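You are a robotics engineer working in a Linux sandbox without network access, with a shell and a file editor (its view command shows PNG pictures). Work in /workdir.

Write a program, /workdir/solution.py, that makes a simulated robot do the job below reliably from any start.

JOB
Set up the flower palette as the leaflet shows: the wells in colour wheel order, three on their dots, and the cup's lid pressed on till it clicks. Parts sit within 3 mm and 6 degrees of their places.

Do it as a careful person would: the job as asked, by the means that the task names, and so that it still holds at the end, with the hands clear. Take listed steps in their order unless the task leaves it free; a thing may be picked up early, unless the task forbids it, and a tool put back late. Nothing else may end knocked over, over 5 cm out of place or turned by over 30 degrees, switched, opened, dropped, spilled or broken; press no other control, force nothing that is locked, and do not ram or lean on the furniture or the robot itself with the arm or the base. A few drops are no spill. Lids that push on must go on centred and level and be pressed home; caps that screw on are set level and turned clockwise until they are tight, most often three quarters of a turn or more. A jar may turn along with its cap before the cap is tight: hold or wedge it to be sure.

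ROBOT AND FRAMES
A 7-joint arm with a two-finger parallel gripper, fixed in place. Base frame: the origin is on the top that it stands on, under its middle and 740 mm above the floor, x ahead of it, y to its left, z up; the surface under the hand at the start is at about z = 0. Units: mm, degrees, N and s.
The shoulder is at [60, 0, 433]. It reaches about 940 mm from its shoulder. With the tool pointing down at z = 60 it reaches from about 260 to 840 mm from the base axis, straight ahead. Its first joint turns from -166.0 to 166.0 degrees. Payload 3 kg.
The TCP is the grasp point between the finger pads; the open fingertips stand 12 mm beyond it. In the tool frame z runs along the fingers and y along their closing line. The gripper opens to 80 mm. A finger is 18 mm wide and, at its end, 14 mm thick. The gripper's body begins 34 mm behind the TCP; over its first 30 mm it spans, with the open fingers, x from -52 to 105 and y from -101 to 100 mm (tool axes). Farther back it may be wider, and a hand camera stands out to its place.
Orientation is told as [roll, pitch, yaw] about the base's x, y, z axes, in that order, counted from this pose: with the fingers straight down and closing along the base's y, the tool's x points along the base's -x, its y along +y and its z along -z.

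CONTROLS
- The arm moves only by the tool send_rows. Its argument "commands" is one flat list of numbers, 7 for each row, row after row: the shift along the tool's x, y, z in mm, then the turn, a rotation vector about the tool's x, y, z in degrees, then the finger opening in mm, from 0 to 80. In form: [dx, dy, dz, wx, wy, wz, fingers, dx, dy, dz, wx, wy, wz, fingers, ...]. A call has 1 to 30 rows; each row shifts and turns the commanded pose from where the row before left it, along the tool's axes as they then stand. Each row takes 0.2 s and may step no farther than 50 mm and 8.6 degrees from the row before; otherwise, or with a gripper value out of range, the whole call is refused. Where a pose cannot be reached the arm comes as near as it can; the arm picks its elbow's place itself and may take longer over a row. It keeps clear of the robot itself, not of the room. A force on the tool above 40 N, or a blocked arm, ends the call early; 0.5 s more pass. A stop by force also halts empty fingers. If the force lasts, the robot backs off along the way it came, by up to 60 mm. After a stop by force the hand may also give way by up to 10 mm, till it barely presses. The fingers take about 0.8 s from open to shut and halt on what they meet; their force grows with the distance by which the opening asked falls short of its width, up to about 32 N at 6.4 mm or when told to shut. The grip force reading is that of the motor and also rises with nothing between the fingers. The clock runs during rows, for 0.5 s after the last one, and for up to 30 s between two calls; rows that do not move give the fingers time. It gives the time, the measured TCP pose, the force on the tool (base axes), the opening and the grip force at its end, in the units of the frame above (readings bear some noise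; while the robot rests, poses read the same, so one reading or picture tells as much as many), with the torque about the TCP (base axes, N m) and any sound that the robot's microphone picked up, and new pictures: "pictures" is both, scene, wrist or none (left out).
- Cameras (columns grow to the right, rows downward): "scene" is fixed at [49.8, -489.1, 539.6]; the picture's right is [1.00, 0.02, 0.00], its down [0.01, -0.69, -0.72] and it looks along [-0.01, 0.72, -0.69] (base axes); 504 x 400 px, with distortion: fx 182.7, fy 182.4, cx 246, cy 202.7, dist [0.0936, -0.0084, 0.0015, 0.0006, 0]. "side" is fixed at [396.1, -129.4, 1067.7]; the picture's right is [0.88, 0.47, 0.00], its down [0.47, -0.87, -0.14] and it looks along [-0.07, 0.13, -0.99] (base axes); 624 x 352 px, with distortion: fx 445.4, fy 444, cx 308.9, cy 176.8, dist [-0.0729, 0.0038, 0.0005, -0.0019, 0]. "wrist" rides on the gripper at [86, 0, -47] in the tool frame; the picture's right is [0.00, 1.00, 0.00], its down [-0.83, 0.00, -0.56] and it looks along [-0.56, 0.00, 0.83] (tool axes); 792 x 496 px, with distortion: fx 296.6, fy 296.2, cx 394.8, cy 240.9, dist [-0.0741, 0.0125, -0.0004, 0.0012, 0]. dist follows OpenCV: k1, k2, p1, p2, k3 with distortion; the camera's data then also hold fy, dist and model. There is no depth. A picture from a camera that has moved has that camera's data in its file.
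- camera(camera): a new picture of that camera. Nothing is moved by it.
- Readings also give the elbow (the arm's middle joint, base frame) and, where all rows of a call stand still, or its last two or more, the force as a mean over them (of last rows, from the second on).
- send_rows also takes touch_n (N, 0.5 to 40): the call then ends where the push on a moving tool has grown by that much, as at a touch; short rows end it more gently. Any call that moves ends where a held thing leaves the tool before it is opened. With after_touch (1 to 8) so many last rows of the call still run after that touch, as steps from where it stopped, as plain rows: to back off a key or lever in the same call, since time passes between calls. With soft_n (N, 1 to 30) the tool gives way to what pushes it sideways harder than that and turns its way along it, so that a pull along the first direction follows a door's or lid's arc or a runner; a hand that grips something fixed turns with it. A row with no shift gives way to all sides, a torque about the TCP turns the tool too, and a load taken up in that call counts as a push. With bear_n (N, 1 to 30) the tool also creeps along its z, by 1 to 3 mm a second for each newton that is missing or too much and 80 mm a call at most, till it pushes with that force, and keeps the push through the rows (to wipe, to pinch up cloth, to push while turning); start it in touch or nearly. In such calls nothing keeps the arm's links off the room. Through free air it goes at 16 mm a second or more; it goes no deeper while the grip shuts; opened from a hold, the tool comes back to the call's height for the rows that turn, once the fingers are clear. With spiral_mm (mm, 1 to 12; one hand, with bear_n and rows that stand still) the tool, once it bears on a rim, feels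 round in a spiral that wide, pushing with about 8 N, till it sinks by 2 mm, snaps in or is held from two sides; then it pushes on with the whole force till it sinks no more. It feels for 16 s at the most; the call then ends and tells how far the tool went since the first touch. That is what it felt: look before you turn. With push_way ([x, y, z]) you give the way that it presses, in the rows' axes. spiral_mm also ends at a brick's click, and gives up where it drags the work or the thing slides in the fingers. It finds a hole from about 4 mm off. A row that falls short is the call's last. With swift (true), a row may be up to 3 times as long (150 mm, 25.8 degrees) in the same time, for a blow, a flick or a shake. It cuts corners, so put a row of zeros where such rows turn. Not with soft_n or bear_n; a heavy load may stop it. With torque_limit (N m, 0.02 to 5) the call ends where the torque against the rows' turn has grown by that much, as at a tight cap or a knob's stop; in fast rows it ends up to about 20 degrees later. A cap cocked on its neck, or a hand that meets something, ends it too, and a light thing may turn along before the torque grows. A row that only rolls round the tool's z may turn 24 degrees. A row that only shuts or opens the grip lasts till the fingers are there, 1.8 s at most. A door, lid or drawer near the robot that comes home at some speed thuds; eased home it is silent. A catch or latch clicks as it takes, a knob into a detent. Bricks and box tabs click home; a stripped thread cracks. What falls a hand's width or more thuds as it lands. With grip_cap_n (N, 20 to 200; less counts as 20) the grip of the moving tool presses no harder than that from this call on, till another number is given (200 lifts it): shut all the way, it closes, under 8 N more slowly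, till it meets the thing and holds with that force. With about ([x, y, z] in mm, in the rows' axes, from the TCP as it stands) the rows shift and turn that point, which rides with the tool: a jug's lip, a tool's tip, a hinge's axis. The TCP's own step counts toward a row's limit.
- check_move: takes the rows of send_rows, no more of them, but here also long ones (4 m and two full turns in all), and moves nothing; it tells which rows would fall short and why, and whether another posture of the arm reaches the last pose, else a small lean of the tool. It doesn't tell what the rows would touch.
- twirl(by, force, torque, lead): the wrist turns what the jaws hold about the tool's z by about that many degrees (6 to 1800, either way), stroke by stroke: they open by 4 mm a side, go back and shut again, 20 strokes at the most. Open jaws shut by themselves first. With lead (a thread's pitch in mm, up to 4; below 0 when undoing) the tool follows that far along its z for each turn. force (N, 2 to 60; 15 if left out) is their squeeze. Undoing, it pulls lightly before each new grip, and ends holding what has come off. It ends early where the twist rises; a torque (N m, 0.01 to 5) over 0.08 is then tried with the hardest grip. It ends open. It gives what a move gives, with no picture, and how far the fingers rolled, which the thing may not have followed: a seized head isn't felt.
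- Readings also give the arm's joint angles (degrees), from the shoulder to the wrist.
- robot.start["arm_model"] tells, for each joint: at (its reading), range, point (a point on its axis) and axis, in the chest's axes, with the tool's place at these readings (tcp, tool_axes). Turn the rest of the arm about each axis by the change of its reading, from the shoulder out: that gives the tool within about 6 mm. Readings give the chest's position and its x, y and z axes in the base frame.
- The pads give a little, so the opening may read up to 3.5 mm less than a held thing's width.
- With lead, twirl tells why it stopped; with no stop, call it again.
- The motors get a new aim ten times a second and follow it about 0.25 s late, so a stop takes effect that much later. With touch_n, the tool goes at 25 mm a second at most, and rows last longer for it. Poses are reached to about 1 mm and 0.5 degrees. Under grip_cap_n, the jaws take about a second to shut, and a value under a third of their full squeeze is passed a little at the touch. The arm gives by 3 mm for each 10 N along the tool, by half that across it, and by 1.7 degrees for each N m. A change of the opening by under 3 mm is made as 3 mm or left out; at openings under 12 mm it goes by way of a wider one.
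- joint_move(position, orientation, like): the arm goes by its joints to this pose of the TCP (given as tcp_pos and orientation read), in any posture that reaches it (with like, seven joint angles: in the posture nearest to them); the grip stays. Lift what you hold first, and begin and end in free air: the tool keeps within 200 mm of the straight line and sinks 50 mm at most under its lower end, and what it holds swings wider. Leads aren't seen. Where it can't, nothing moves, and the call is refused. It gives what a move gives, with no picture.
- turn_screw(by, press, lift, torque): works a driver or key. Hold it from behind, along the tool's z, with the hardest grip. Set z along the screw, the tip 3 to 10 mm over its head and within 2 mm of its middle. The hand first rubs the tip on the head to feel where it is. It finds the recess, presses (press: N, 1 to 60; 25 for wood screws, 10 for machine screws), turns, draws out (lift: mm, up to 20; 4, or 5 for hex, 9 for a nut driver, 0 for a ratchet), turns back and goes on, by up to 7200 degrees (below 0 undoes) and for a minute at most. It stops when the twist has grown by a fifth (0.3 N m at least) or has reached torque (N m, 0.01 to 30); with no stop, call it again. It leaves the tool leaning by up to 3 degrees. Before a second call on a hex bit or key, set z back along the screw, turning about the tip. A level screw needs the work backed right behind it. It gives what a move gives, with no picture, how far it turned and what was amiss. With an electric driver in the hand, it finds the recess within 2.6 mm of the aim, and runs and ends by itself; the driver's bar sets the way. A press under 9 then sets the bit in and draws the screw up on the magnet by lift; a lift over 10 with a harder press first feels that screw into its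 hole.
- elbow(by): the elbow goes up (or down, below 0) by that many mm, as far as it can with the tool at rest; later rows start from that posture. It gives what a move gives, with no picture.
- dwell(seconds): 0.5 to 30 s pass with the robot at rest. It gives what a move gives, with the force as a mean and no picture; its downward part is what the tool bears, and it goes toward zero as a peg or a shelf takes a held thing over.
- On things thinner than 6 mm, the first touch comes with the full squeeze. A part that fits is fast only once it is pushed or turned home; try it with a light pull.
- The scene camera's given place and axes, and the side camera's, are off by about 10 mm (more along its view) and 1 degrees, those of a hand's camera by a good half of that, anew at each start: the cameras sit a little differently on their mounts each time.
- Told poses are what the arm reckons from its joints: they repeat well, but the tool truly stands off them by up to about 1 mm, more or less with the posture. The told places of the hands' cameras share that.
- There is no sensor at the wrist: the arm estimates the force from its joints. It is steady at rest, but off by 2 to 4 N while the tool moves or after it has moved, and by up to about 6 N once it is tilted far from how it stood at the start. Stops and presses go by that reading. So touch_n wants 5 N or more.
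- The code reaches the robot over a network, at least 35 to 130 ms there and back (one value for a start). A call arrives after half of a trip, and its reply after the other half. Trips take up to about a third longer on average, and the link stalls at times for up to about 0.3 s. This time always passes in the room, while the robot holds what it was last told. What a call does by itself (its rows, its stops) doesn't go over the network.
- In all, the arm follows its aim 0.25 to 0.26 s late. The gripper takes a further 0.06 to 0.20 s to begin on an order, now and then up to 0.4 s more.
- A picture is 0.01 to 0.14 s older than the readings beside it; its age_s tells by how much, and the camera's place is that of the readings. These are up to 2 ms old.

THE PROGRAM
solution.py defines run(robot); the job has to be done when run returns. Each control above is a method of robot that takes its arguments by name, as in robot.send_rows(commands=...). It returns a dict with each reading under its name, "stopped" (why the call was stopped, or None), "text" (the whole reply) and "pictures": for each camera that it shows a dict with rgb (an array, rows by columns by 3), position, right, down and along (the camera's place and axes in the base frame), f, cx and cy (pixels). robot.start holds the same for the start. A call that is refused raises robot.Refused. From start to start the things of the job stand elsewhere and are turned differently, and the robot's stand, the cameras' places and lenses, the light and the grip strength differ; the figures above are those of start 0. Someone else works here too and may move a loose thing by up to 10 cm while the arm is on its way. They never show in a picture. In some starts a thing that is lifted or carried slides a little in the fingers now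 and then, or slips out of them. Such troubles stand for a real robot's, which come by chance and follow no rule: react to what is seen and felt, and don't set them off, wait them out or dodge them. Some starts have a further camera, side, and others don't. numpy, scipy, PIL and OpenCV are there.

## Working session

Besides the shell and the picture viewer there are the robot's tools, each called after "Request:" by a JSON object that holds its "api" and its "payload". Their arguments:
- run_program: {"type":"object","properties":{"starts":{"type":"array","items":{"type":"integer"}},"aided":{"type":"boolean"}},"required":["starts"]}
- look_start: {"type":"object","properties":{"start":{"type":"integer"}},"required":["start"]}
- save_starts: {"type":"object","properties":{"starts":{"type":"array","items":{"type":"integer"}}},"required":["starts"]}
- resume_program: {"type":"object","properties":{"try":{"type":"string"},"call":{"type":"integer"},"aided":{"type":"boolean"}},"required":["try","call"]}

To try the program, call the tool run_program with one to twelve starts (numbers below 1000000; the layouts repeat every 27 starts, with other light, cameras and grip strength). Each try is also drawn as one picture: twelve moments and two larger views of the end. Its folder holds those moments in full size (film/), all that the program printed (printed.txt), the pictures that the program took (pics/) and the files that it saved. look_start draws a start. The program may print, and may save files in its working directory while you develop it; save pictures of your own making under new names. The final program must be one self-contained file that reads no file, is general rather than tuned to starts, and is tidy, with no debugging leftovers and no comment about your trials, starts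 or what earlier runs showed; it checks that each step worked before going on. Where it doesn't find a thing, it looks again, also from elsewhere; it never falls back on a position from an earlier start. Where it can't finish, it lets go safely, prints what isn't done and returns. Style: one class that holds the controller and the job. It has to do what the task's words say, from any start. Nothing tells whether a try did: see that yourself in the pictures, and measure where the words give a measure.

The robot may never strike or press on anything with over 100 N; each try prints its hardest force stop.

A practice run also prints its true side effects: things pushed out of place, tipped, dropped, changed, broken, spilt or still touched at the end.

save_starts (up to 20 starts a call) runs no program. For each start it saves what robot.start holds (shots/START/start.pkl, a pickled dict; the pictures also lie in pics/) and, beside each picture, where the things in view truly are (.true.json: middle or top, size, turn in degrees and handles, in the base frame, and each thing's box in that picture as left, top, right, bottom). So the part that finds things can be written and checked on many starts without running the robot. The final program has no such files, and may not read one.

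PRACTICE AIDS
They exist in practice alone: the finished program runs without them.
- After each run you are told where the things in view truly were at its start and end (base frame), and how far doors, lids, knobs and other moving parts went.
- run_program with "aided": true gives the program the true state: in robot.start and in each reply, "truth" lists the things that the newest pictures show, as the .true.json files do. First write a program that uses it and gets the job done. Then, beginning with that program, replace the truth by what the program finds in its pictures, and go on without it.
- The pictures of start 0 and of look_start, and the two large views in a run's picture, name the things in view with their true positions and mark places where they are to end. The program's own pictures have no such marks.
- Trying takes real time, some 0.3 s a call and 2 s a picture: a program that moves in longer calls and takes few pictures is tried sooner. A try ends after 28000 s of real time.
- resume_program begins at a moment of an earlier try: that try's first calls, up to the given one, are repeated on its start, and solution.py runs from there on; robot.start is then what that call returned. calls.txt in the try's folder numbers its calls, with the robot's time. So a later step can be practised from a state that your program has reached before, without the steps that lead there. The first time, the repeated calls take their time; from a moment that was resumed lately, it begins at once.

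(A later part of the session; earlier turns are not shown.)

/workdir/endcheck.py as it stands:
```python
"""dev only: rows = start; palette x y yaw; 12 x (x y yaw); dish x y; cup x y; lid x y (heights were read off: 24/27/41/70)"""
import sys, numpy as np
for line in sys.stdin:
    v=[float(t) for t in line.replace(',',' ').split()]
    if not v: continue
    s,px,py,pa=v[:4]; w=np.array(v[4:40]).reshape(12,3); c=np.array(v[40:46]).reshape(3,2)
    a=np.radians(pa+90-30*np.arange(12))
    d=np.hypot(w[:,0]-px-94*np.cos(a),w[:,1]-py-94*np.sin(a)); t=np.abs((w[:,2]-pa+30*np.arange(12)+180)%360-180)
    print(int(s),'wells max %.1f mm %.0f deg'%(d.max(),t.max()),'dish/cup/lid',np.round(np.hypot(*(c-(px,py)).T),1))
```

Request:
{"api": "run_program", "payload": {"starts": [212,213,214,215,216,217,218,219,220,221,222,223]}}

```text
start 212: the program ran to its end; ended at 537 s after 392 calls; force stops 0; side effects: none; picture: runs/041_start212/film.png
truly, at the start (base frame, mm): palette base middle [308.0, 23.0, 10.0], turned -88.0 degrees; yellow well middle [300.0, 305.0, 14.0], turned -102.0 degrees; amber well middle [160.0, -260.0, 14.0], turned -90.0 degrees; orange well middle [215.0, 316.0, 14.0], turned 34.0 degrees; red well middle [386.0, 231.0, 14.0], turned -91.0 degrees; rose well middle [300.0, 379.0, 14.0], turned -79.0 degrees; plum well middle [386.0, 379.0, 14.0], turned -92.0 degrees; violet well middle [160.0, -334.0, 14.0], turned -80.0 degrees; ultramarine well middle [214.0, 379.0, 14.0], turned -93.0 degrees; sky blue well middle [300.0, 231.0, 14.0], turned -81.0 degrees; teal well middle [161.0, -186.0, 14.0], turned -94.0 degrees; green well middle [104.0, 336.0, 10.0], turned 149.0 degrees; lime well middle [386.0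, 305.0, 14.0], turned -95.0 degrees; round mixing dish middle [291.0, -209.0, 17.0], turned 90.0 degrees; dipper cup middle [251.0, -326.0, 27.0], turned 90.0 degrees; dipper lid middle [334.0, -327.0, 17.0], turned 90.0 degrees
truly, at the end (base frame, mm): palette base middle [308.0, 23.0, 10.0], turned -88.0 degrees; yellow well middle [402.0, 27.0, 24.0], turned -88.0 degrees; amber well middle [391.0, -21.0, 24.0], turned -118.0 degrees; orange well middle [358.0, -56.0, 24.0], turned -148.0 degrees; red well middle [312.0, -71.0, 24.0], turned -178.0 degrees; rose well middle [265.0, -60.0, 24.0], turned 152.0 degrees; plum well middle [228.0, -27.0, 24.0], turned 123.0 degrees; violet well middle [215.0, 19.0, 24.0], turned 92.0 degrees; ultramarine well middle [225.0, 67.0, 24.0], turned 62.0 degrees; sky blue well middle [258.0, 102.0, 24.0], turned 33.0 degrees; teal well middle [304.0, 116.0, 24.0], turned 2.0 degrees; green well middle [352.0, 105.0, 24.0], turned -28.0 degrees; lime well middle [388.0, 72.0, 24.0], turned -58.0 degrees; round mixing dish middle [308.0, 23.0, 27.0], turned 122.0 degrees; dipper cup middle [308.0, 23.0, 41.0], turned 151.0 degrees; dipper lid middle [308.0, 23.0, 70.0], turned 2.0 degrees
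The palette is set up.

start 213: the program ran to its end; ended at 535 s after 387 calls; force stops 0; side effects: none; picture: runs/041_start213/film.png
truly, at the start (base frame, mm): palette base middle [297.0, -121.0, 10.0], turned -133.0 degrees; yellow well middle [503.0, 72.0, 14.0], turned -149.0 degrees; amber well middle [26.0, -257.0, 14.0], turned -134.0 degrees; orange well middle [307.0, 173.0, 10.0], turned -41.0 degrees; red well middle [508.0, -42.0, 14.0], turned -138.0 degrees; rose well middle [557.0, 123.0, 14.0], turned -126.0 degrees; plum well middle [615.0, 60.0, 14.0], turned -139.0 degrees; violet well middle [-25.0, -310.0, 14.0], turned -124.0 degrees; ultramarine well middle [498.0, 185.0, 14.0], turned -140.0 degrees; sky blue well middle [449.0, 21.0, 14.0], turned -128.0 degrees; teal well middle [77.0, -203.0, 14.0], turned -138.0 degrees; green well middle [379.0, 227.0, 10.0], turned -102.0 degrees; lime well middle [562.0, 9.0, 14.0], turned -142.0 degrees; round mixing dish middle [157.0, -310.0, 17.0], turned 46.0 degrees; dipper cup middle [46.0, -367.0, 27.0], turned 46.0 degrees; dipper lid middle [106.0, -425.0, 17.0], turned 46.0 degrees
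truly, at the end (base frame, mm): palette base middle [297.0, -121.0, 10.0], turned -133.0 degrees; yellow well middle [366.0, -185.0, 24.0], turned -133.0 degrees; amber well middle [325.0, -211.0, 24.0], turned -163.0 degrees; orange well middle [277.0, -212.0, 24.0], turned 167.0 degrees; red well middle [233.0, -190.0, 24.0], turned 137.0 degrees; rose well middle [207.0, -149.0, 24.0], turned 107.0 degrees; plum well middle [206.0, -100.0, 24.0], turned 77.0 degrees; violet well middle [228.0, -56.0, 24.0], turned 47.0 degrees; ultramarine well middle [270.0, -31.0, 24.0], turned 16.0 degrees; sky blue well middle [318.0, -30.0, 24.0], turned -13.0 degrees; teal well middle [361.0, -52.0, 24.0], turned -43.0 degrees; green well middle [387.0, -93.0, 24.0], turned -73.0 degrees; lime well middle [388.0, -142.0, 24.0], turned -103.0 degrees; round mixing dish middle [297.0, -121.0, 27.0], turned 93.0 degrees; dipper cup middle [297.0, -122.0, 41.0], turned 122.0 degrees; dipper lid middle [297.0, -122.0, 70.0], turned -27.0 degrees
A step didn't work: the dish was not where it had been.
A step didn't work: the plum well stands differently than it seemed.
The palette is set up.

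start 214: the program ran to its end; ended at 563 s after 428 calls; force stops 0; side effects: none; picture: runs/041_start214/film.png
truly, at the start (base frame, mm): palette base middle [293.0, 316.0, 10.0], turned -90.0 degrees; yellow well middle [313.0, 612.0, 14.0], turned -102.0 degrees; amber well middle [209.0, 34.0, 14.0], turned -94.0 degrees; orange well middle [227.0, 612.0, 14.0], turned -78.0 degrees; red well middle [399.0, 538.0, 14.0], turned -91.0 degrees; rose well middle [313.0, 686.0, 14.0], turned -79.0 degrees; plum well middle [399.0, 686.0, 14.0], turned -92.0 degrees; violet well middle [205.0, -40.0, 14.0], turned -84.0 degrees; ultramarine well middle [227.0, 686.0, 14.0], turned -93.0 degrees; sky blue well middle [313.0, 538.0, 14.0], turned -81.0 degrees; teal well middle [214.0, 108.0, 14.0], turned -98.0 degrees; green well middle [114.0, 638.0, 10.0], turned -124.0 degrees; lime well middle [399.0, 612.0, 14.0], turned -95.0 degrees; round mixing dish middle [343.0, 78.0, 17.0], turned 86.0 degrees; dipper cup middle [296.0, -37.0, 27.0], turned 86.0 degrees; dipper lid middle [379.0, -42.0, 17.0], turned 86.0 degrees
truly, at the end (base frame, mm): palette base middle [293.0, 316.0, 10.0], turned -90.0 degrees; yellow well middle [386.0, 315.0, 24.0], turned -91.0 degrees; amber well middle [375.0, 268.0, 24.0], turned -120.0 degrees; orange well middle [340.0, 235.0, 24.0], turned -150.0 degrees; red well middle [292.0, 222.0, 24.0], turned -180.0 degrees; rose well middle [246.0, 235.0, 24.0], turned 150.0 degrees; plum well middle [211.0, 270.0, 24.0], turned 120.0 degrees; violet well middle [200.0, 317.0, 24.0], turned 91.0 degrees; ultramarine well middle [213.0, 364.0, 24.0], turned 60.0 degrees; sky blue well middle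 [246.0, 398.0, 24.0], turned 29.0 degrees; teal well middle [293.0, 411.0, 24.0], turned -1.0 degrees; green well middle [341.0, 397.0, 24.0], turned -31.0 degrees; lime well middle [375.0, 362.0, 24.0], turned -60.0 degrees; round mixing dish middle [293.0, 317.0, 27.0], turned 120.0 degrees; dipper cup middle [294.0, 317.0, 41.0], turned 146.0 degrees; dipper lid middle [294.0, 317.0, 70.0], turned 146.0 degrees
The palette is set up.

start 215: the program ran to its end; ended at 528 s after 394 calls; force stops 0; side effects: none; picture: runs/041_start215/film.png
truly, at the start (base frame, mm): palette base middle [283.0, -113.0, 10.0], turned -135.0 degrees; yellow well middle [499.0, 74.0, 14.0], turned -147.0 degrees; amber well middle [-16.0, -260.0, 14.0], turned -132.0 degrees; orange well middle [438.0, 135.0, 14.0], turned -123.0 degrees; red well middle [507.0, -39.0, 14.0], turned -136.0 degrees; rose well middle [551.0, 126.0, 14.0], turned -124.0 degrees; plum well middle [612.0, 66.0, 14.0], turned -137.0 degrees; violet well middle [-66.0, -315.0, 14.0], turned -122.0 degrees; ultramarine well middle [490.0, 187.0, 14.0], turned -138.0 degrees; sky blue well middle [446.0, 22.0, 14.0], turned -126.0 degrees; teal well middle [33.0, -205.0, 14.0], turned -136.0 degrees; green well middle [385.0, 83.0, 14.0], turned -127.0 degrees; lime well middle [559.0, 13.0, 14.0], turned -140.0 degrees; round mixing dish middle [116.0, -309.0, 17.0], turned 48.0 degrees; dipper cup middle [7.0, -370.0, 27.0], turned 48.0 degrees; dipper lid middle [69.0, -425.0, 17.0], turned 48.0 degrees
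truly, at the end (base frame, mm): palette base middle [310.0, -114.0, 10.0], turned -135.0 degrees; yellow well middle [376.0, -180.0, 24.0], turned -135.0 degrees; amber well middle [334.0, -204.0, 24.0], turned -165.0 degrees; orange well middle [285.0, -204.0, 24.0], turned 165.0 degrees; red well middle [243.0, -180.0, 24.0], turned 135.0 degrees; rose well middle [220.0, -138.0, 24.0], turned 104.0 degrees; plum well middle [219.0, -90.0, 24.0], turned 75.0 degrees; violet well middle [243.0, -46.0, 24.0], turned 45.0 degrees; ultramarine well middle [286.0, -23.0, 24.0], turned 14.0 degrees; sky blue well middle [335.0, -23.0, 24.0], turned -15.0 degrees; teal well middle [376.0, -48.0, 24.0], turned -45.0 degrees; green well middle [400.0, -89.0, 24.0], turned -75.0 degrees; lime well middle [400.0, -138.0, 24.0], turned -105.0 degrees; round mixing dish middle [310.0, -114.0, 27.0], turned 93.0 degrees; dipper cup middle [310.0, -114.0, 41.0], turned 123.0 degrees; dipper lid middle [310.0, -114.0, 70.0], turned -177.0 degrees
The palette is set up.

start 216: the program ran to its end; ended at 622 s after 435 calls; force stops 0; side effects: none; picture: runs/041_start216/film.png
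truly, at the start (base frame, mm): palette base middle [354.0, -47.0, 10.0], turned -136.0 degrees; yellow well middle [581.0, 145.0, 14.0], turned -149.0 degrees; amber well middle [63.0, -219.0, 14.0], turned -133.0 degrees; orange well middle [470.0, 158.0, 14.0], turned -177.0 degrees; red well middle [586.0, 32.0, 14.0], turned -138.0 degrees; rose well middle [635.0, 196.0, 14.0], turned -126.0 degrees; plum well middle [694.0, 133.0, 14.0], turned -139.0 degrees; violet well middle [13.0, -273.0, 14.0], turned -123.0 degrees; ultramarine well middle [576.0, 258.0, 14.0], turned -140.0 degrees; sky blue well middle [527.0, 94.0, 14.0], turned -128.0 degrees; teal well middle [113.0, -164.0, 14.0], turned -137.0 degrees; green well middle [429.0, 286.0, 10.0], turned 73.0 degrees; lime well middle [640.0, 82.0, 14.0], turned -142.0 degrees; round mixing dish middle [194.0, -269.0, 17.0], turned 47.0 degrees; dipper cup middle [85.0, -329.0, 27.0], turned 47.0 degrees; dipper lid middle [146.0, -385.0, 17.0], turned 47.0 degrees
truly, at the end (base frame, mm): palette base middle [354.0, -47.0, 10.0], turned -136.0 degrees; yellow well middle [419.0, -115.0, 24.0], turned -136.0 degrees; amber well middle [377.0, -139.0, 24.0], turned -165.0 degrees; orange well middle [328.0, -138.0, 24.0], turned 165.0 degrees; red well middle [287.0, -113.0, 24.0], turned 134.0 degrees; rose well middle [263.0, -70.0, 24.0], turned 104.0 degrees; plum well middle [264.0, -22.0, 24.0], turned 74.0 degrees; violet well middle [288.0, 20.0, 24.0], turned 44.0 degrees; ultramarine well middle [331.0, 43.0, 24.0], turned 14.0 degrees; sky blue well middle [379.0, 43.0, 24.0], turned -16.0 degrees; teal well middle [421.0, 18.0, 24.0], turned -46.0 degrees; green well middle [445.0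, -25.0, 24.0], turned -76.0 degrees; lime well middle [444.0, -72.0, 24.0], turned -106.0 degrees; round mixing dish middle [354.0, -48.0, 27.0], turned 91.0 degrees; dipper cup middle [354.0, -49.0, 41.0], turned 122.0 degrees; dipper lid middle [354.0, -49.0, 70.0], turned 153.0 degrees
A step didn't work: the amber well slipped out of the fingers.
The palette is set up.

start 217: the program ran to its end; ended at 530 s after 398 calls; force stops 0; side effects: none; picture: runs/041_start217/film.png
truly, at the start (base frame, mm): palette base middle [280.0, 320.0, 10.0], turned -90.0 degrees; yellow well middle [304.0, 612.0, 14.0], turned -102.0 degrees; amber well middle [215.0, 14.0, 14.0], turned -91.0 degrees; orange well middle [104.0, 630.0, 10.0], turned -133.0 degrees; red well middle [390.0, 537.0, 14.0], turned -91.0 degrees; rose well middle [304.0, 686.0, 14.0], turned -79.0 degrees; plum well middle [390.0, 685.0, 14.0], turned -92.0 degrees; violet well middle [214.0, -60.0, 14.0], turned -81.0 degrees; ultramarine well middle [218.0, 686.0, 14.0], turned -93.0 degrees; sky blue well middle [304.0, 538.0, 14.0], turned -81.0 degrees; teal well middle [216.0, 88.0, 14.0], turned -95.0 degrees; green well middle [124.0, 562.0, 10.0], turned -93.0 degrees; lime well middle [390.0, 611.0, 14.0], turned -95.0 degrees; round mixing dish middle [347.0, 65.0, 17.0], turned 89.0 degrees; dipper cup middle [305.0, -53.0, 27.0], turned 89.0 degrees; dipper lid middle [388.0, -54.0, 17.0], turned 89.0 degrees
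truly, at the end (base frame, mm): palette base middle [280.0, 320.0, 10.0], turned -90.0 degrees; yellow well middle [373.0, 321.0, 24.0], turned -90.0 degrees; amber well middle [362.0, 273.0, 24.0], turned -120.0 degrees; orange well middle [327.0, 238.0, 24.0], turned -150.0 degrees; red well middle [279.0, 226.0, 24.0], turned -180.0 degrees; rose well middle [233.0, 238.0, 24.0], turned 150.0 degrees; plum well middle [198.0, 273.0, 24.0], turned 119.0 degrees; violet well middle [185.0, 320.0, 24.0], turned 90.0 degrees; ultramarine well middle [199.0, 367.0, 24.0], turned 61.0 degrees; sky blue well middle [233.0, 401.0, 24.0], turned 31.0 degrees; teal well middle [280.0, 414.0, 24.0], turned 0.0 degrees; green well middle [327.0, 402.0, 24.0], turned -30.0 degrees; lime well middle [361.0, 367.0, 24.0], turned -60.0 degrees; round mixing dish middle [280.0, 320.0, 27.0], turned 119.0 degrees; dipper cup middle [281.0, 320.0, 41.0], turned 150.0 degrees; dipper lid middle [281.0, 320.0, 70.0], turned 150.0 degrees
The palette is set up.

start 218: the program ran to its end; ended at 514 s after 379 calls; force stops 0; side effects: none; picture: runs/041_start218/film.png
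truly, at the start (base frame, mm): palette base middle [302.0, -131.0, 10.0], turned -135.0 degrees; yellow well middle [499.0, 74.0, 14.0], turned -147.0 degrees; amber well middle [10.0, -235.0, 14.0], turned -139.0 degrees; orange well middle [338.0, 169.0, 10.0], turned 130.0 degrees; red well middle [507.0, -39.0, 14.0], turned -136.0 degrees; rose well middle [551.0, 126.0, 14.0], turned -124.0 degrees; plum well middle [612.0, 66.0, 14.0], turned -137.0 degrees; violet well middle [-46.0, -284.0, 14.0], turned -129.0 degrees; ultramarine well middle [490.0, 187.0, 14.0], turned -138.0 degrees; sky blue well middle [446.0, 22.0, 14.0], turned -126.0 degrees; teal well middle [67.0, -187.0, 14.0], turned -143.0 degrees; green well middle [410.0, 230.0, 10.0], turned 81.0 degrees; lime well middle [559.0, 13.0, 14.0], turned -140.0 degrees; round mixing dish middle [135.0, -301.0, 17.0], turned 41.0 degrees; dipper cup middle [19.0, -347.0, 27.0], turned 41.0 degrees; dipper lid middle [73.0, -411.0, 17.0], turned 41.0 degrees
truly, at the end (base frame, mm): palette base middle [302.0, -131.0, 10.0], turned -135.0 degrees; yellow well middle [368.0, -197.0, 24.0], turned -135.0 degrees; amber well middle [327.0, -221.0, 24.0], turned -164.0 degrees; orange well middle [278.0, -222.0, 24.0], turned 165.0 degrees; red well middle [235.0, -197.0, 24.0], turned 135.0 degrees; rose well middle [210.0, -155.0, 24.0], turned 105.0 degrees; plum well middle [211.0, -107.0, 24.0], turned 75.0 degrees; violet well middle [235.0, -65.0, 24.0], turned 45.0 degrees; ultramarine well middle [277.0, -41.0, 24.0], turned 15.0 degrees; sky blue well middle [326.0, -40.0, 24.0], turned -14.0 degrees; teal well middle [368.0, -64.0, 24.0], turned -45.0 degrees; green well middle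 [392.0, -107.0, 24.0], turned -75.0 degrees; lime well middle [392.0, -154.0, 24.0], turned -105.0 degrees; round mixing dish middle [301.0, -131.0, 27.0], turned 86.0 degrees; dipper cup middle [302.0, -130.0, 41.0], turned 115.0 degrees; dipper lid middle [302.0, -130.0, 70.0], turned 145.0 degrees
The palette is set up.

start 219: the program ran to its end; ended at 529 s after 376 calls; force stops 0; side effects: none; picture: runs/041_start219/film.png
truly, at the start (base frame, mm): palette base middle [354.0, -43.0, 10.0], turned -135.0 degrees; yellow well middle [569.0, 145.0, 14.0], turned -147.0 degrees; amber well middle [95.0, -208.0, 14.0], turned -138.0 degrees; orange well middle [443.0, 290.0, 10.0], turned 172.0 degrees; red well middle [578.0, 32.0, 14.0], turned -136.0 degrees; rose well middle [622.0, 197.0, 14.0], turned -124.0 degrees; plum well middle [682.0, 136.0, 14.0], turned -137.0 degrees; violet well middle [40.0, -258.0, 14.0], turned -128.0 degrees; ultramarine well middle [561.0, 258.0, 14.0], turned -138.0 degrees; sky blue well middle [517.0, 93.0, 14.0], turned -126.0 degrees; teal well middle [150.0, -158.0, 14.0], turned -142.0 degrees; green well middle [444.0, 164.0, 14.0], turned 43.0 degrees; lime well middle [630.0, 84.0, 14.0], turned -140.0 degrees; round mixing dish middle [222.0, -270.0, 17.0], turned 42.0 degrees; dipper cup middle [108.0, -320.0, 27.0], turned 42.0 degrees; dipper lid middle [164.0, -381.0, 17.0], turned 42.0 degrees
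truly, at the end (base frame, mm): palette base middle [354.0, -43.0, 10.0], turned -135.0 degrees; yellow well middle [420.0, -108.0, 24.0], turned -135.0 degrees; amber well middle [379.0, -133.0, 24.0], turned -165.0 degrees; orange well middle [330.0, -133.0, 24.0], turned 165.0 degrees; red well middle [287.0, -109.0, 24.0], turned 135.0 degrees; rose well middle [263.0, -68.0, 24.0], turned 105.0 degrees; plum well middle [263.0, -18.0, 24.0], turned 76.0 degrees; violet well middle [287.0, 23.0, 24.0], turned 45.0 degrees; ultramarine well middle [329.0, 48.0, 24.0], turned 16.0 degrees; sky blue well middle [378.0, 48.0, 24.0], turned -15.0 degrees; teal well middle [419.0, 24.0, 24.0], turned -45.0 degrees; green well middle [444.0, -18.0, 24.0], turned -75.0 degrees; lime well middle [444.0, -66.0, 24.0], turned -105.0 degrees; round mixing dish middle [353.0, -43.0, 27.0], turned 87.0 degrees; dipper cup middle [354.0, -43.0, 41.0], turned 118.0 degrees; dipper lid middle [354.0, -43.0, 70.0], turned 147.0 degrees
The palette is set up.

start 220: the program ran to its end; ended at 584 s after 414 calls; force stops 0; side effects: none; picture: runs/041_start220/film.png
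truly, at the start (base frame, mm): palette base middle [280.0, 120.0, 10.0], turned -90.0 degrees; yellow well middle [300.0, 405.0, 14.0], turned -102.0 degrees; amber well middle [172.0, -180.0, 14.0], turned -97.0 degrees; orange well middle [214.0, 360.0, 14.0], turned 151.0 degrees; red well middle [386.0, 331.0, 14.0], turned -91.0 degrees; rose well middle [300.0, 479.0, 14.0], turned -79.0 degrees; plum well middle [386.0, 479.0, 14.0], turned -92.0 degrees; violet well middle [163.0, -253.0, 14.0], turned -87.0 degrees; ultramarine well middle [214.0, 479.0, 14.0], turned -93.0 degrees; sky blue well middle [300.0, 331.0, 14.0], turned -81.0 degrees; teal well middle [181.0, -106.0, 14.0], turned -101.0 degrees; green well middle [108.0, 379.0, 10.0], turned -107.0 degrees; lime well middle [386.0, 405.0, 14.0], turned -95.0 degrees; round mixing dish middle [308.0, -144.0, 17.0], turned 83.0 degrees; dipper cup middle [254.0, -256.0, 27.0], turned 83.0 degrees; dipper lid middle [336.0, -267.0, 17.0], turned 83.0 degrees
truly, at the end (base frame, mm): palette base middle [303.0, 120.0, 10.0], turned -90.0 degrees; yellow well middle [397.0, 120.0, 24.0], turned -91.0 degrees; amber well middle [385.0, 73.0, 24.0], turned -121.0 degrees; orange well middle [350.0, 38.0, 24.0], turned -150.0 degrees; red well middle [303.0, 27.0, 24.0], turned 180.0 degrees; rose well middle [257.0, 39.0, 24.0], turned 150.0 degrees; plum well middle [222.0, 74.0, 24.0], turned 120.0 degrees; violet well middle [209.0, 120.0, 24.0], turned 90.0 degrees; ultramarine well middle [222.0, 167.0, 24.0], turned 60.0 degrees; sky blue well middle [257.0, 203.0, 24.0], turned 30.0 degrees; teal well middle [304.0, 214.0, 24.0], turned 0.0 degrees; green well middle [351.0, 202.0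, 24.0], turned -30.0 degrees; lime well middle [384.0, 167.0, 24.0], turned -60.0 degrees; round mixing dish middle [304.0, 120.0, 27.0], turned 142.0 degrees; dipper cup middle [305.0, 121.0, 41.0], turned 173.0 degrees; dipper lid middle [305.0, 121.0, 70.0], turned 23.0 degrees
The palette is set up.

start 221: the program ran to its end; ended at 523 s after 391 calls; force stops 0; side effects: none; picture: runs/041_start221/film.png
truly, at the start (base frame, mm): palette base middle [363.0, -42.0, 10.0], turned -136.0 degrees; yellow well middle [569.0, 145.0, 14.0], turned -147.0 degrees; amber well middle [98.0, -198.0, 14.0], turned -140.0 degrees; orange well middle [377.0, 233.0, 10.0], turned -39.0 degrees; red well middle [578.0, 32.0, 14.0], turned -136.0 degrees; rose well middle [622.0, 197.0, 14.0], turned -124.0 degrees; plum well middle [682.0, 136.0, 14.0], turned -137.0 degrees; violet well middle [41.0, -245.0, 14.0], turned -130.0 degrees; ultramarine well middle [561.0, 258.0, 14.0], turned -138.0 degrees; sky blue well middle [517.0, 93.0, 14.0], turned -126.0 degrees; teal well middle [155.0, -151.0, 14.0], turned -144.0 degrees; green well middle [456.0, 153.0, 14.0], turned -127.0 degrees; lime well middle [630.0, 84.0, 14.0], turned -140.0 degrees; round mixing dish middle [222.0, -266.0, 17.0], turned 40.0 degrees; dipper cup middle [106.0, -310.0, 27.0], turned 40.0 degrees; dipper lid middle [159.0, -374.0, 17.0], turned 40.0 degrees
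truly, at the end (base frame, mm): palette base middle [363.0, -42.0, 10.0], turned -136.0 degrees; yellow well middle [428.0, -111.0, 24.0], turned -136.0 degrees; amber well middle [385.0, -134.0, 24.0], turned -166.0 degrees; orange well middle [337.0, -132.0, 24.0], turned 163.0 degrees; red well middle [295.0, -107.0, 24.0], turned 134.0 degrees; rose well middle [271.0, -65.0, 24.0], turned 104.0 degrees; plum well middle [272.0, -17.0, 24.0], turned 74.0 degrees; violet well middle [297.0, 26.0, 24.0], turned 44.0 degrees; ultramarine well middle [340.0, 49.0, 24.0], turned 15.0 degrees; sky blue well middle [388.0, 48.0, 24.0], turned -16.0 degrees; teal well middle [431.0, 23.0, 24.0], turned -46.0 degrees; green well middle [453.0, -19.0, 24.0], turned -76.0 degrees; lime well middle [452.0, -68.0, 24.0], turned -106.0 degrees; round mixing dish middle [363.0, -42.0, 27.0], turned 83.0 degrees; dipper cup middle [364.0, -43.0, 41.0], turned 113.0 degrees; dipper lid middle [364.0, -43.0, 70.0], turned 83.0 degrees
A step didn't work: the lime well slipped out of the fingers.
The palette is set up.

start 222: the program ran to its end; ended at 509 s after 388 calls; force stops 0; side effects: none; picture: runs/041_start222/film.png
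truly, at the start (base frame, mm): palette base middle [388.0, -14.0, 10.0], turned -134.0 degrees; yellow well middle [605.0, 180.0, 14.0], turned -147.0 degrees; amber well middle [117.0, -167.0, 14.0], turned -133.0 degrees; orange well middle [489.0, 327.0, 10.0], turned -64.0 degrees; red well middle [613.0, 67.0, 14.0], turned -136.0 degrees; rose well middle [657.0, 232.0, 14.0], turned -124.0 degrees; plum well middle [718.0, 172.0, 14.0], turned -137.0 degrees; violet well middle [67.0, -222.0, 14.0], turned -123.0 degrees; ultramarine well middle [596.0, 293.0, 14.0], turned -138.0 degrees; sky blue well middle [552.0, 128.0, 14.0], turned -126.0 degrees; teal well middle [167.0, -113.0, 14.0], turned -137.0 degrees; green well middle [491.0, 189.0, 14.0], turned -127.0 degrees; lime well middle [665.0, 119.0, 14.0], turned -140.0 degrees; round mixing dish middle [248.0, -218.0, 17.0], turned 47.0 degrees; dipper cup middle [139.0, -277.0, 27.0], turned 47.0 degrees; dipper lid middle [200.0, -334.0, 17.0], turned 47.0 degrees
truly, at the end (base frame, mm): palette base middle [388.0, -14.0, 10.0], turned -134.0 degrees; yellow well middle [455.0, -79.0, 24.0], turned -134.0 degrees; amber well middle [413.0, -104.0, 24.0], turned -164.0 degrees; orange well middle [364.0, -104.0, 24.0], turned 166.0 degrees; red well middle [322.0, -82.0, 24.0], turned 136.0 degrees; rose well middle [297.0, -39.0, 24.0], turned 105.0 degrees; plum well middle [297.0, 9.0, 24.0], turned 75.0 degrees; violet well middle [320.0, 51.0, 24.0], turned 46.0 degrees; ultramarine well middle [362.0, 77.0, 24.0], turned 16.0 degrees; sky blue well middle [410.0, 77.0, 24.0], turned -14.0 degrees; teal well middle [453.0, 54.0, 24.0], turned -44.0 degrees; green well middle [477.0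, 12.0, 24.0], turned -74.0 degrees; lime well middle [478.0, -36.0, 24.0], turned -104.0 degrees; round mixing dish middle [388.0, -14.0, 27.0], turned 93.0 degrees; dipper cup middle [389.0, -14.0, 41.0], turned 123.0 degrees; dipper lid middle [389.0, -14.0, 70.0], turned 123.0 degrees
The palette is set up.

start 223: the program ran to its end; ended at 652 s after 471 calls; force stops 0; side effects: none; picture: runs/041_start223/film.png
truly, at the start (base frame, mm): palette base middle [305.0, 119.0, 10.0], turned -86.0 degrees; yellow well middle [300.0, 405.0, 14.0], turned -102.0 degrees; amber well middle [198.0, -174.0, 14.0], turned -108.0 degrees; orange well middle [96.0, 429.0, 10.0], turned -87.0 degrees; red well middle [386.0, 331.0, 14.0], turned -91.0 degrees; rose well middle [300.0, 479.0, 14.0], turned -79.0 degrees; plum well middle [386.0, 479.0, 14.0], turned -92.0 degrees; violet well middle [175.0, -244.0, 14.0], turned -98.0 degrees; ultramarine well middle [214.0, 479.0, 14.0], turned -93.0 degrees; sky blue well middle [300.0, 331.0, 14.0], turned -81.0 degrees; teal well middle [221.0, -103.0, 14.0], turned -112.0 degrees; green well middle [106.0, 352.0, 10.0], turned -64.0 degrees; lime well middle [386.0, 405.0, 14.0], turned -95.0 degrees; round mixing dish middle [339.0, -164.0, 17.0], turned 72.0 degrees; dipper cup middle [264.0, -264.0, 27.0], turned 72.0 degrees; dipper lid middle [343.0, -290.0, 17.0], turned 72.0 degrees
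truly, at the end (base frame, mm): palette base middle [305.0, 119.0, 10.0], turned -86.0 degrees; yellow well middle [398.0, 125.0, 24.0], turned -87.0 degrees; amber well middle [388.0, 77.0, 24.0], turned -117.0 degrees; orange well middle [357.0, 41.0, 24.0], turned -146.0 degrees; red well middle [311.0, 26.0, 24.0], turned -176.0 degrees; rose well middle [263.0, 35.0, 24.0], turned 154.0 degrees; plum well middle [227.0, 66.0, 24.0], turned 124.0 degrees; violet well middle [211.0, 114.0, 24.0], turned 93.0 degrees; ultramarine well middle [220.0, 160.0, 24.0], turned 64.0 degrees; sky blue well middle [253.0, 197.0, 24.0], turned 34.0 degrees; teal well middle [298.0, 212.0, 24.0], turned 4.0 degrees; green well middle [346.0, 203.0, 24.0], turned -27.0 degrees; lime well middle [382.0, 171.0, 24.0], turned -56.0 degrees; round mixing dish middle [305.0, 119.0, 27.0], turned 136.0 degrees; dipper cup middle [305.0, 120.0, 41.0], turned 165.0 degrees; dipper lid middle [305.0, 120.0, 70.0], turned -164.0 degrees
A step didn't work: the arm can't get there.
A step didn't work: the rose well slipped out of the fingers.
The palette is set up.
```

```bash
cd /workdir && python3 endcheck.py <<'E'
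212 308 23 -88 402 27 -88 391 -21 -118 358 -56 -148 312 -71 -178 265 -60 152 228 -27 123 215 19 92 225 67 62 258 102 33 304 116 2 352 105 -28 388 72 -58 308 23 308 23 308 23
213 297 -121 -133 366 -185 -133 325 -211 -163 277 -212 167 233 -190 137 207 -149 107 206 -100 77 228 -56 47 270 -31 16 318 -30 -13 361 -52 -43 387 -93 -73 388 -142 -103 297 -121 297 -122 297 -122
214 293 316 -90 386 315 -91 375 268 -120 340 235 -150 292 222 -180 246 235 150 211 270 120 200 317 91 213 364 60 246 398 29 293 411 -1 341 397 -31 375 362 -60 293 317 294 317 294 317
215 310 -114 -135 376 -180 -135 334 -204 -165 285 -204 165 243 -180 135 220 -138 104 219 -90 75 243 -46 45 286 -23 14 335 -23 -15 376 -48 -45 400 -89 -75 400 -138 -105 310 -114 310 -114 310 -114
216 354 -47 -136 419 -115 -136 377 -139 -165 328 -138 165 287 -113 134 263 -70 104 264 -22 74 288 20 44 331 43 14 379 43 -16 421 18 -46 445 -25 -76 444 -72 -106 354 -48 354 -49 354 -49
217 280 320 -90 373 321 -90 362 273 -120 327 238 -150 279 226 -180 233 238 150 198 273 119 185 320 90 199 367 61 233 401 31 280 414 0 327 402 -30 361 367 -60 280 320 281 320 281 320
218 302 -131 -135 368 -197 -135 327 -221 -164 278 -222 165 235 -197 135 210 -155 105 211 -107 75 235 -65 45 277 -41 15 326 -40 -14 368 -64 -45 392 -107 -75 392 -154 -105 301 -131 302 -130 302 -130
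219 354 -43 -135 420 -108 -135 379 -133 -165 330 -133 165 287 -109 135 263 -68 105 263 -18 76 287 23 45 329 48 16 378 48 -15 419 24 -45 444 -18 -75 444 -66 -105 353 -43 354 -43 354 -43
220 303 120 -90 397 120 -91 385 73 -121 350 38 -150 303 27 180 257 39 150 222 74 120 209 120 90 222 167 60 257 203 30 304 214 0 351 202 -30 384 167 -60 304 120 305 121 305 121
221 363 -42 -136 428 -111 -136 385 -134 -166 337 -132 163 295 -107 134 271 -65 104 272 -17 74 297 26 44 340 49 15 388 48 -16 431 23 -46 453 -19 -76 452 -68 -106 363 -42 364 -43 364 -43
222 388 -14 -134 455 -79 -134 413 -104 -164 364 -104 166 322 -82 136 297 -39 105 297 9 75 320 51 46 362 77 16 410 77 -14 453 54 -44 477 12 -74 478 -36 -104 388 -14 389 -14 389 -14
223 305 119 -86 398 125 -87 388 77 -117 357 41 -146 311 26 -176 263 35 154 227 66 124 211 114 93 220 160 64 253 197 34 298 212 4 346 203 -27 382 171 -56 305 119 305 120 305 120
E
cmp solution.py bak/solution_041.py && echo same
```

```text
212 wells max 1.2 mm 1 deg dish/cup/lid [0. 0. 0.]
213 wells max 1.3 mm 1 deg dish/cup/lid [0. 1. 1.]
214 wells max 1.7 mm 1 deg dish/cup/lid [1.  1.4 1.4]
215 wells max 1.6 mm 1 deg dish/cup/lid [0. 0. 0.]
216 wells max 1.2 mm 1 deg dish/cup/lid [1. 2. 2.]
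217 wells max 1.4 mm 1 deg dish/cup/lid [0. 1. 1.]
218 wells max 1.5 mm 1 deg dish/cup/lid [1. 1. 1.]
219 wells max 1.6 mm 1 deg dish/cup/lid [1. 0. 0.]
220 wells max 1.9 mm 1 deg dish/cup/lid [1.  2.2 2.2]
221 wells max 1.4 mm 1 deg dish/cup/lid [0.  1.4 1.4]
222 wells max 1.7 mm 1 deg dish/cup/lid [0. 1. 1.]
223 wells max 1.7 mm 1 deg dish/cup/lid [0. 1. 1.]
same
```

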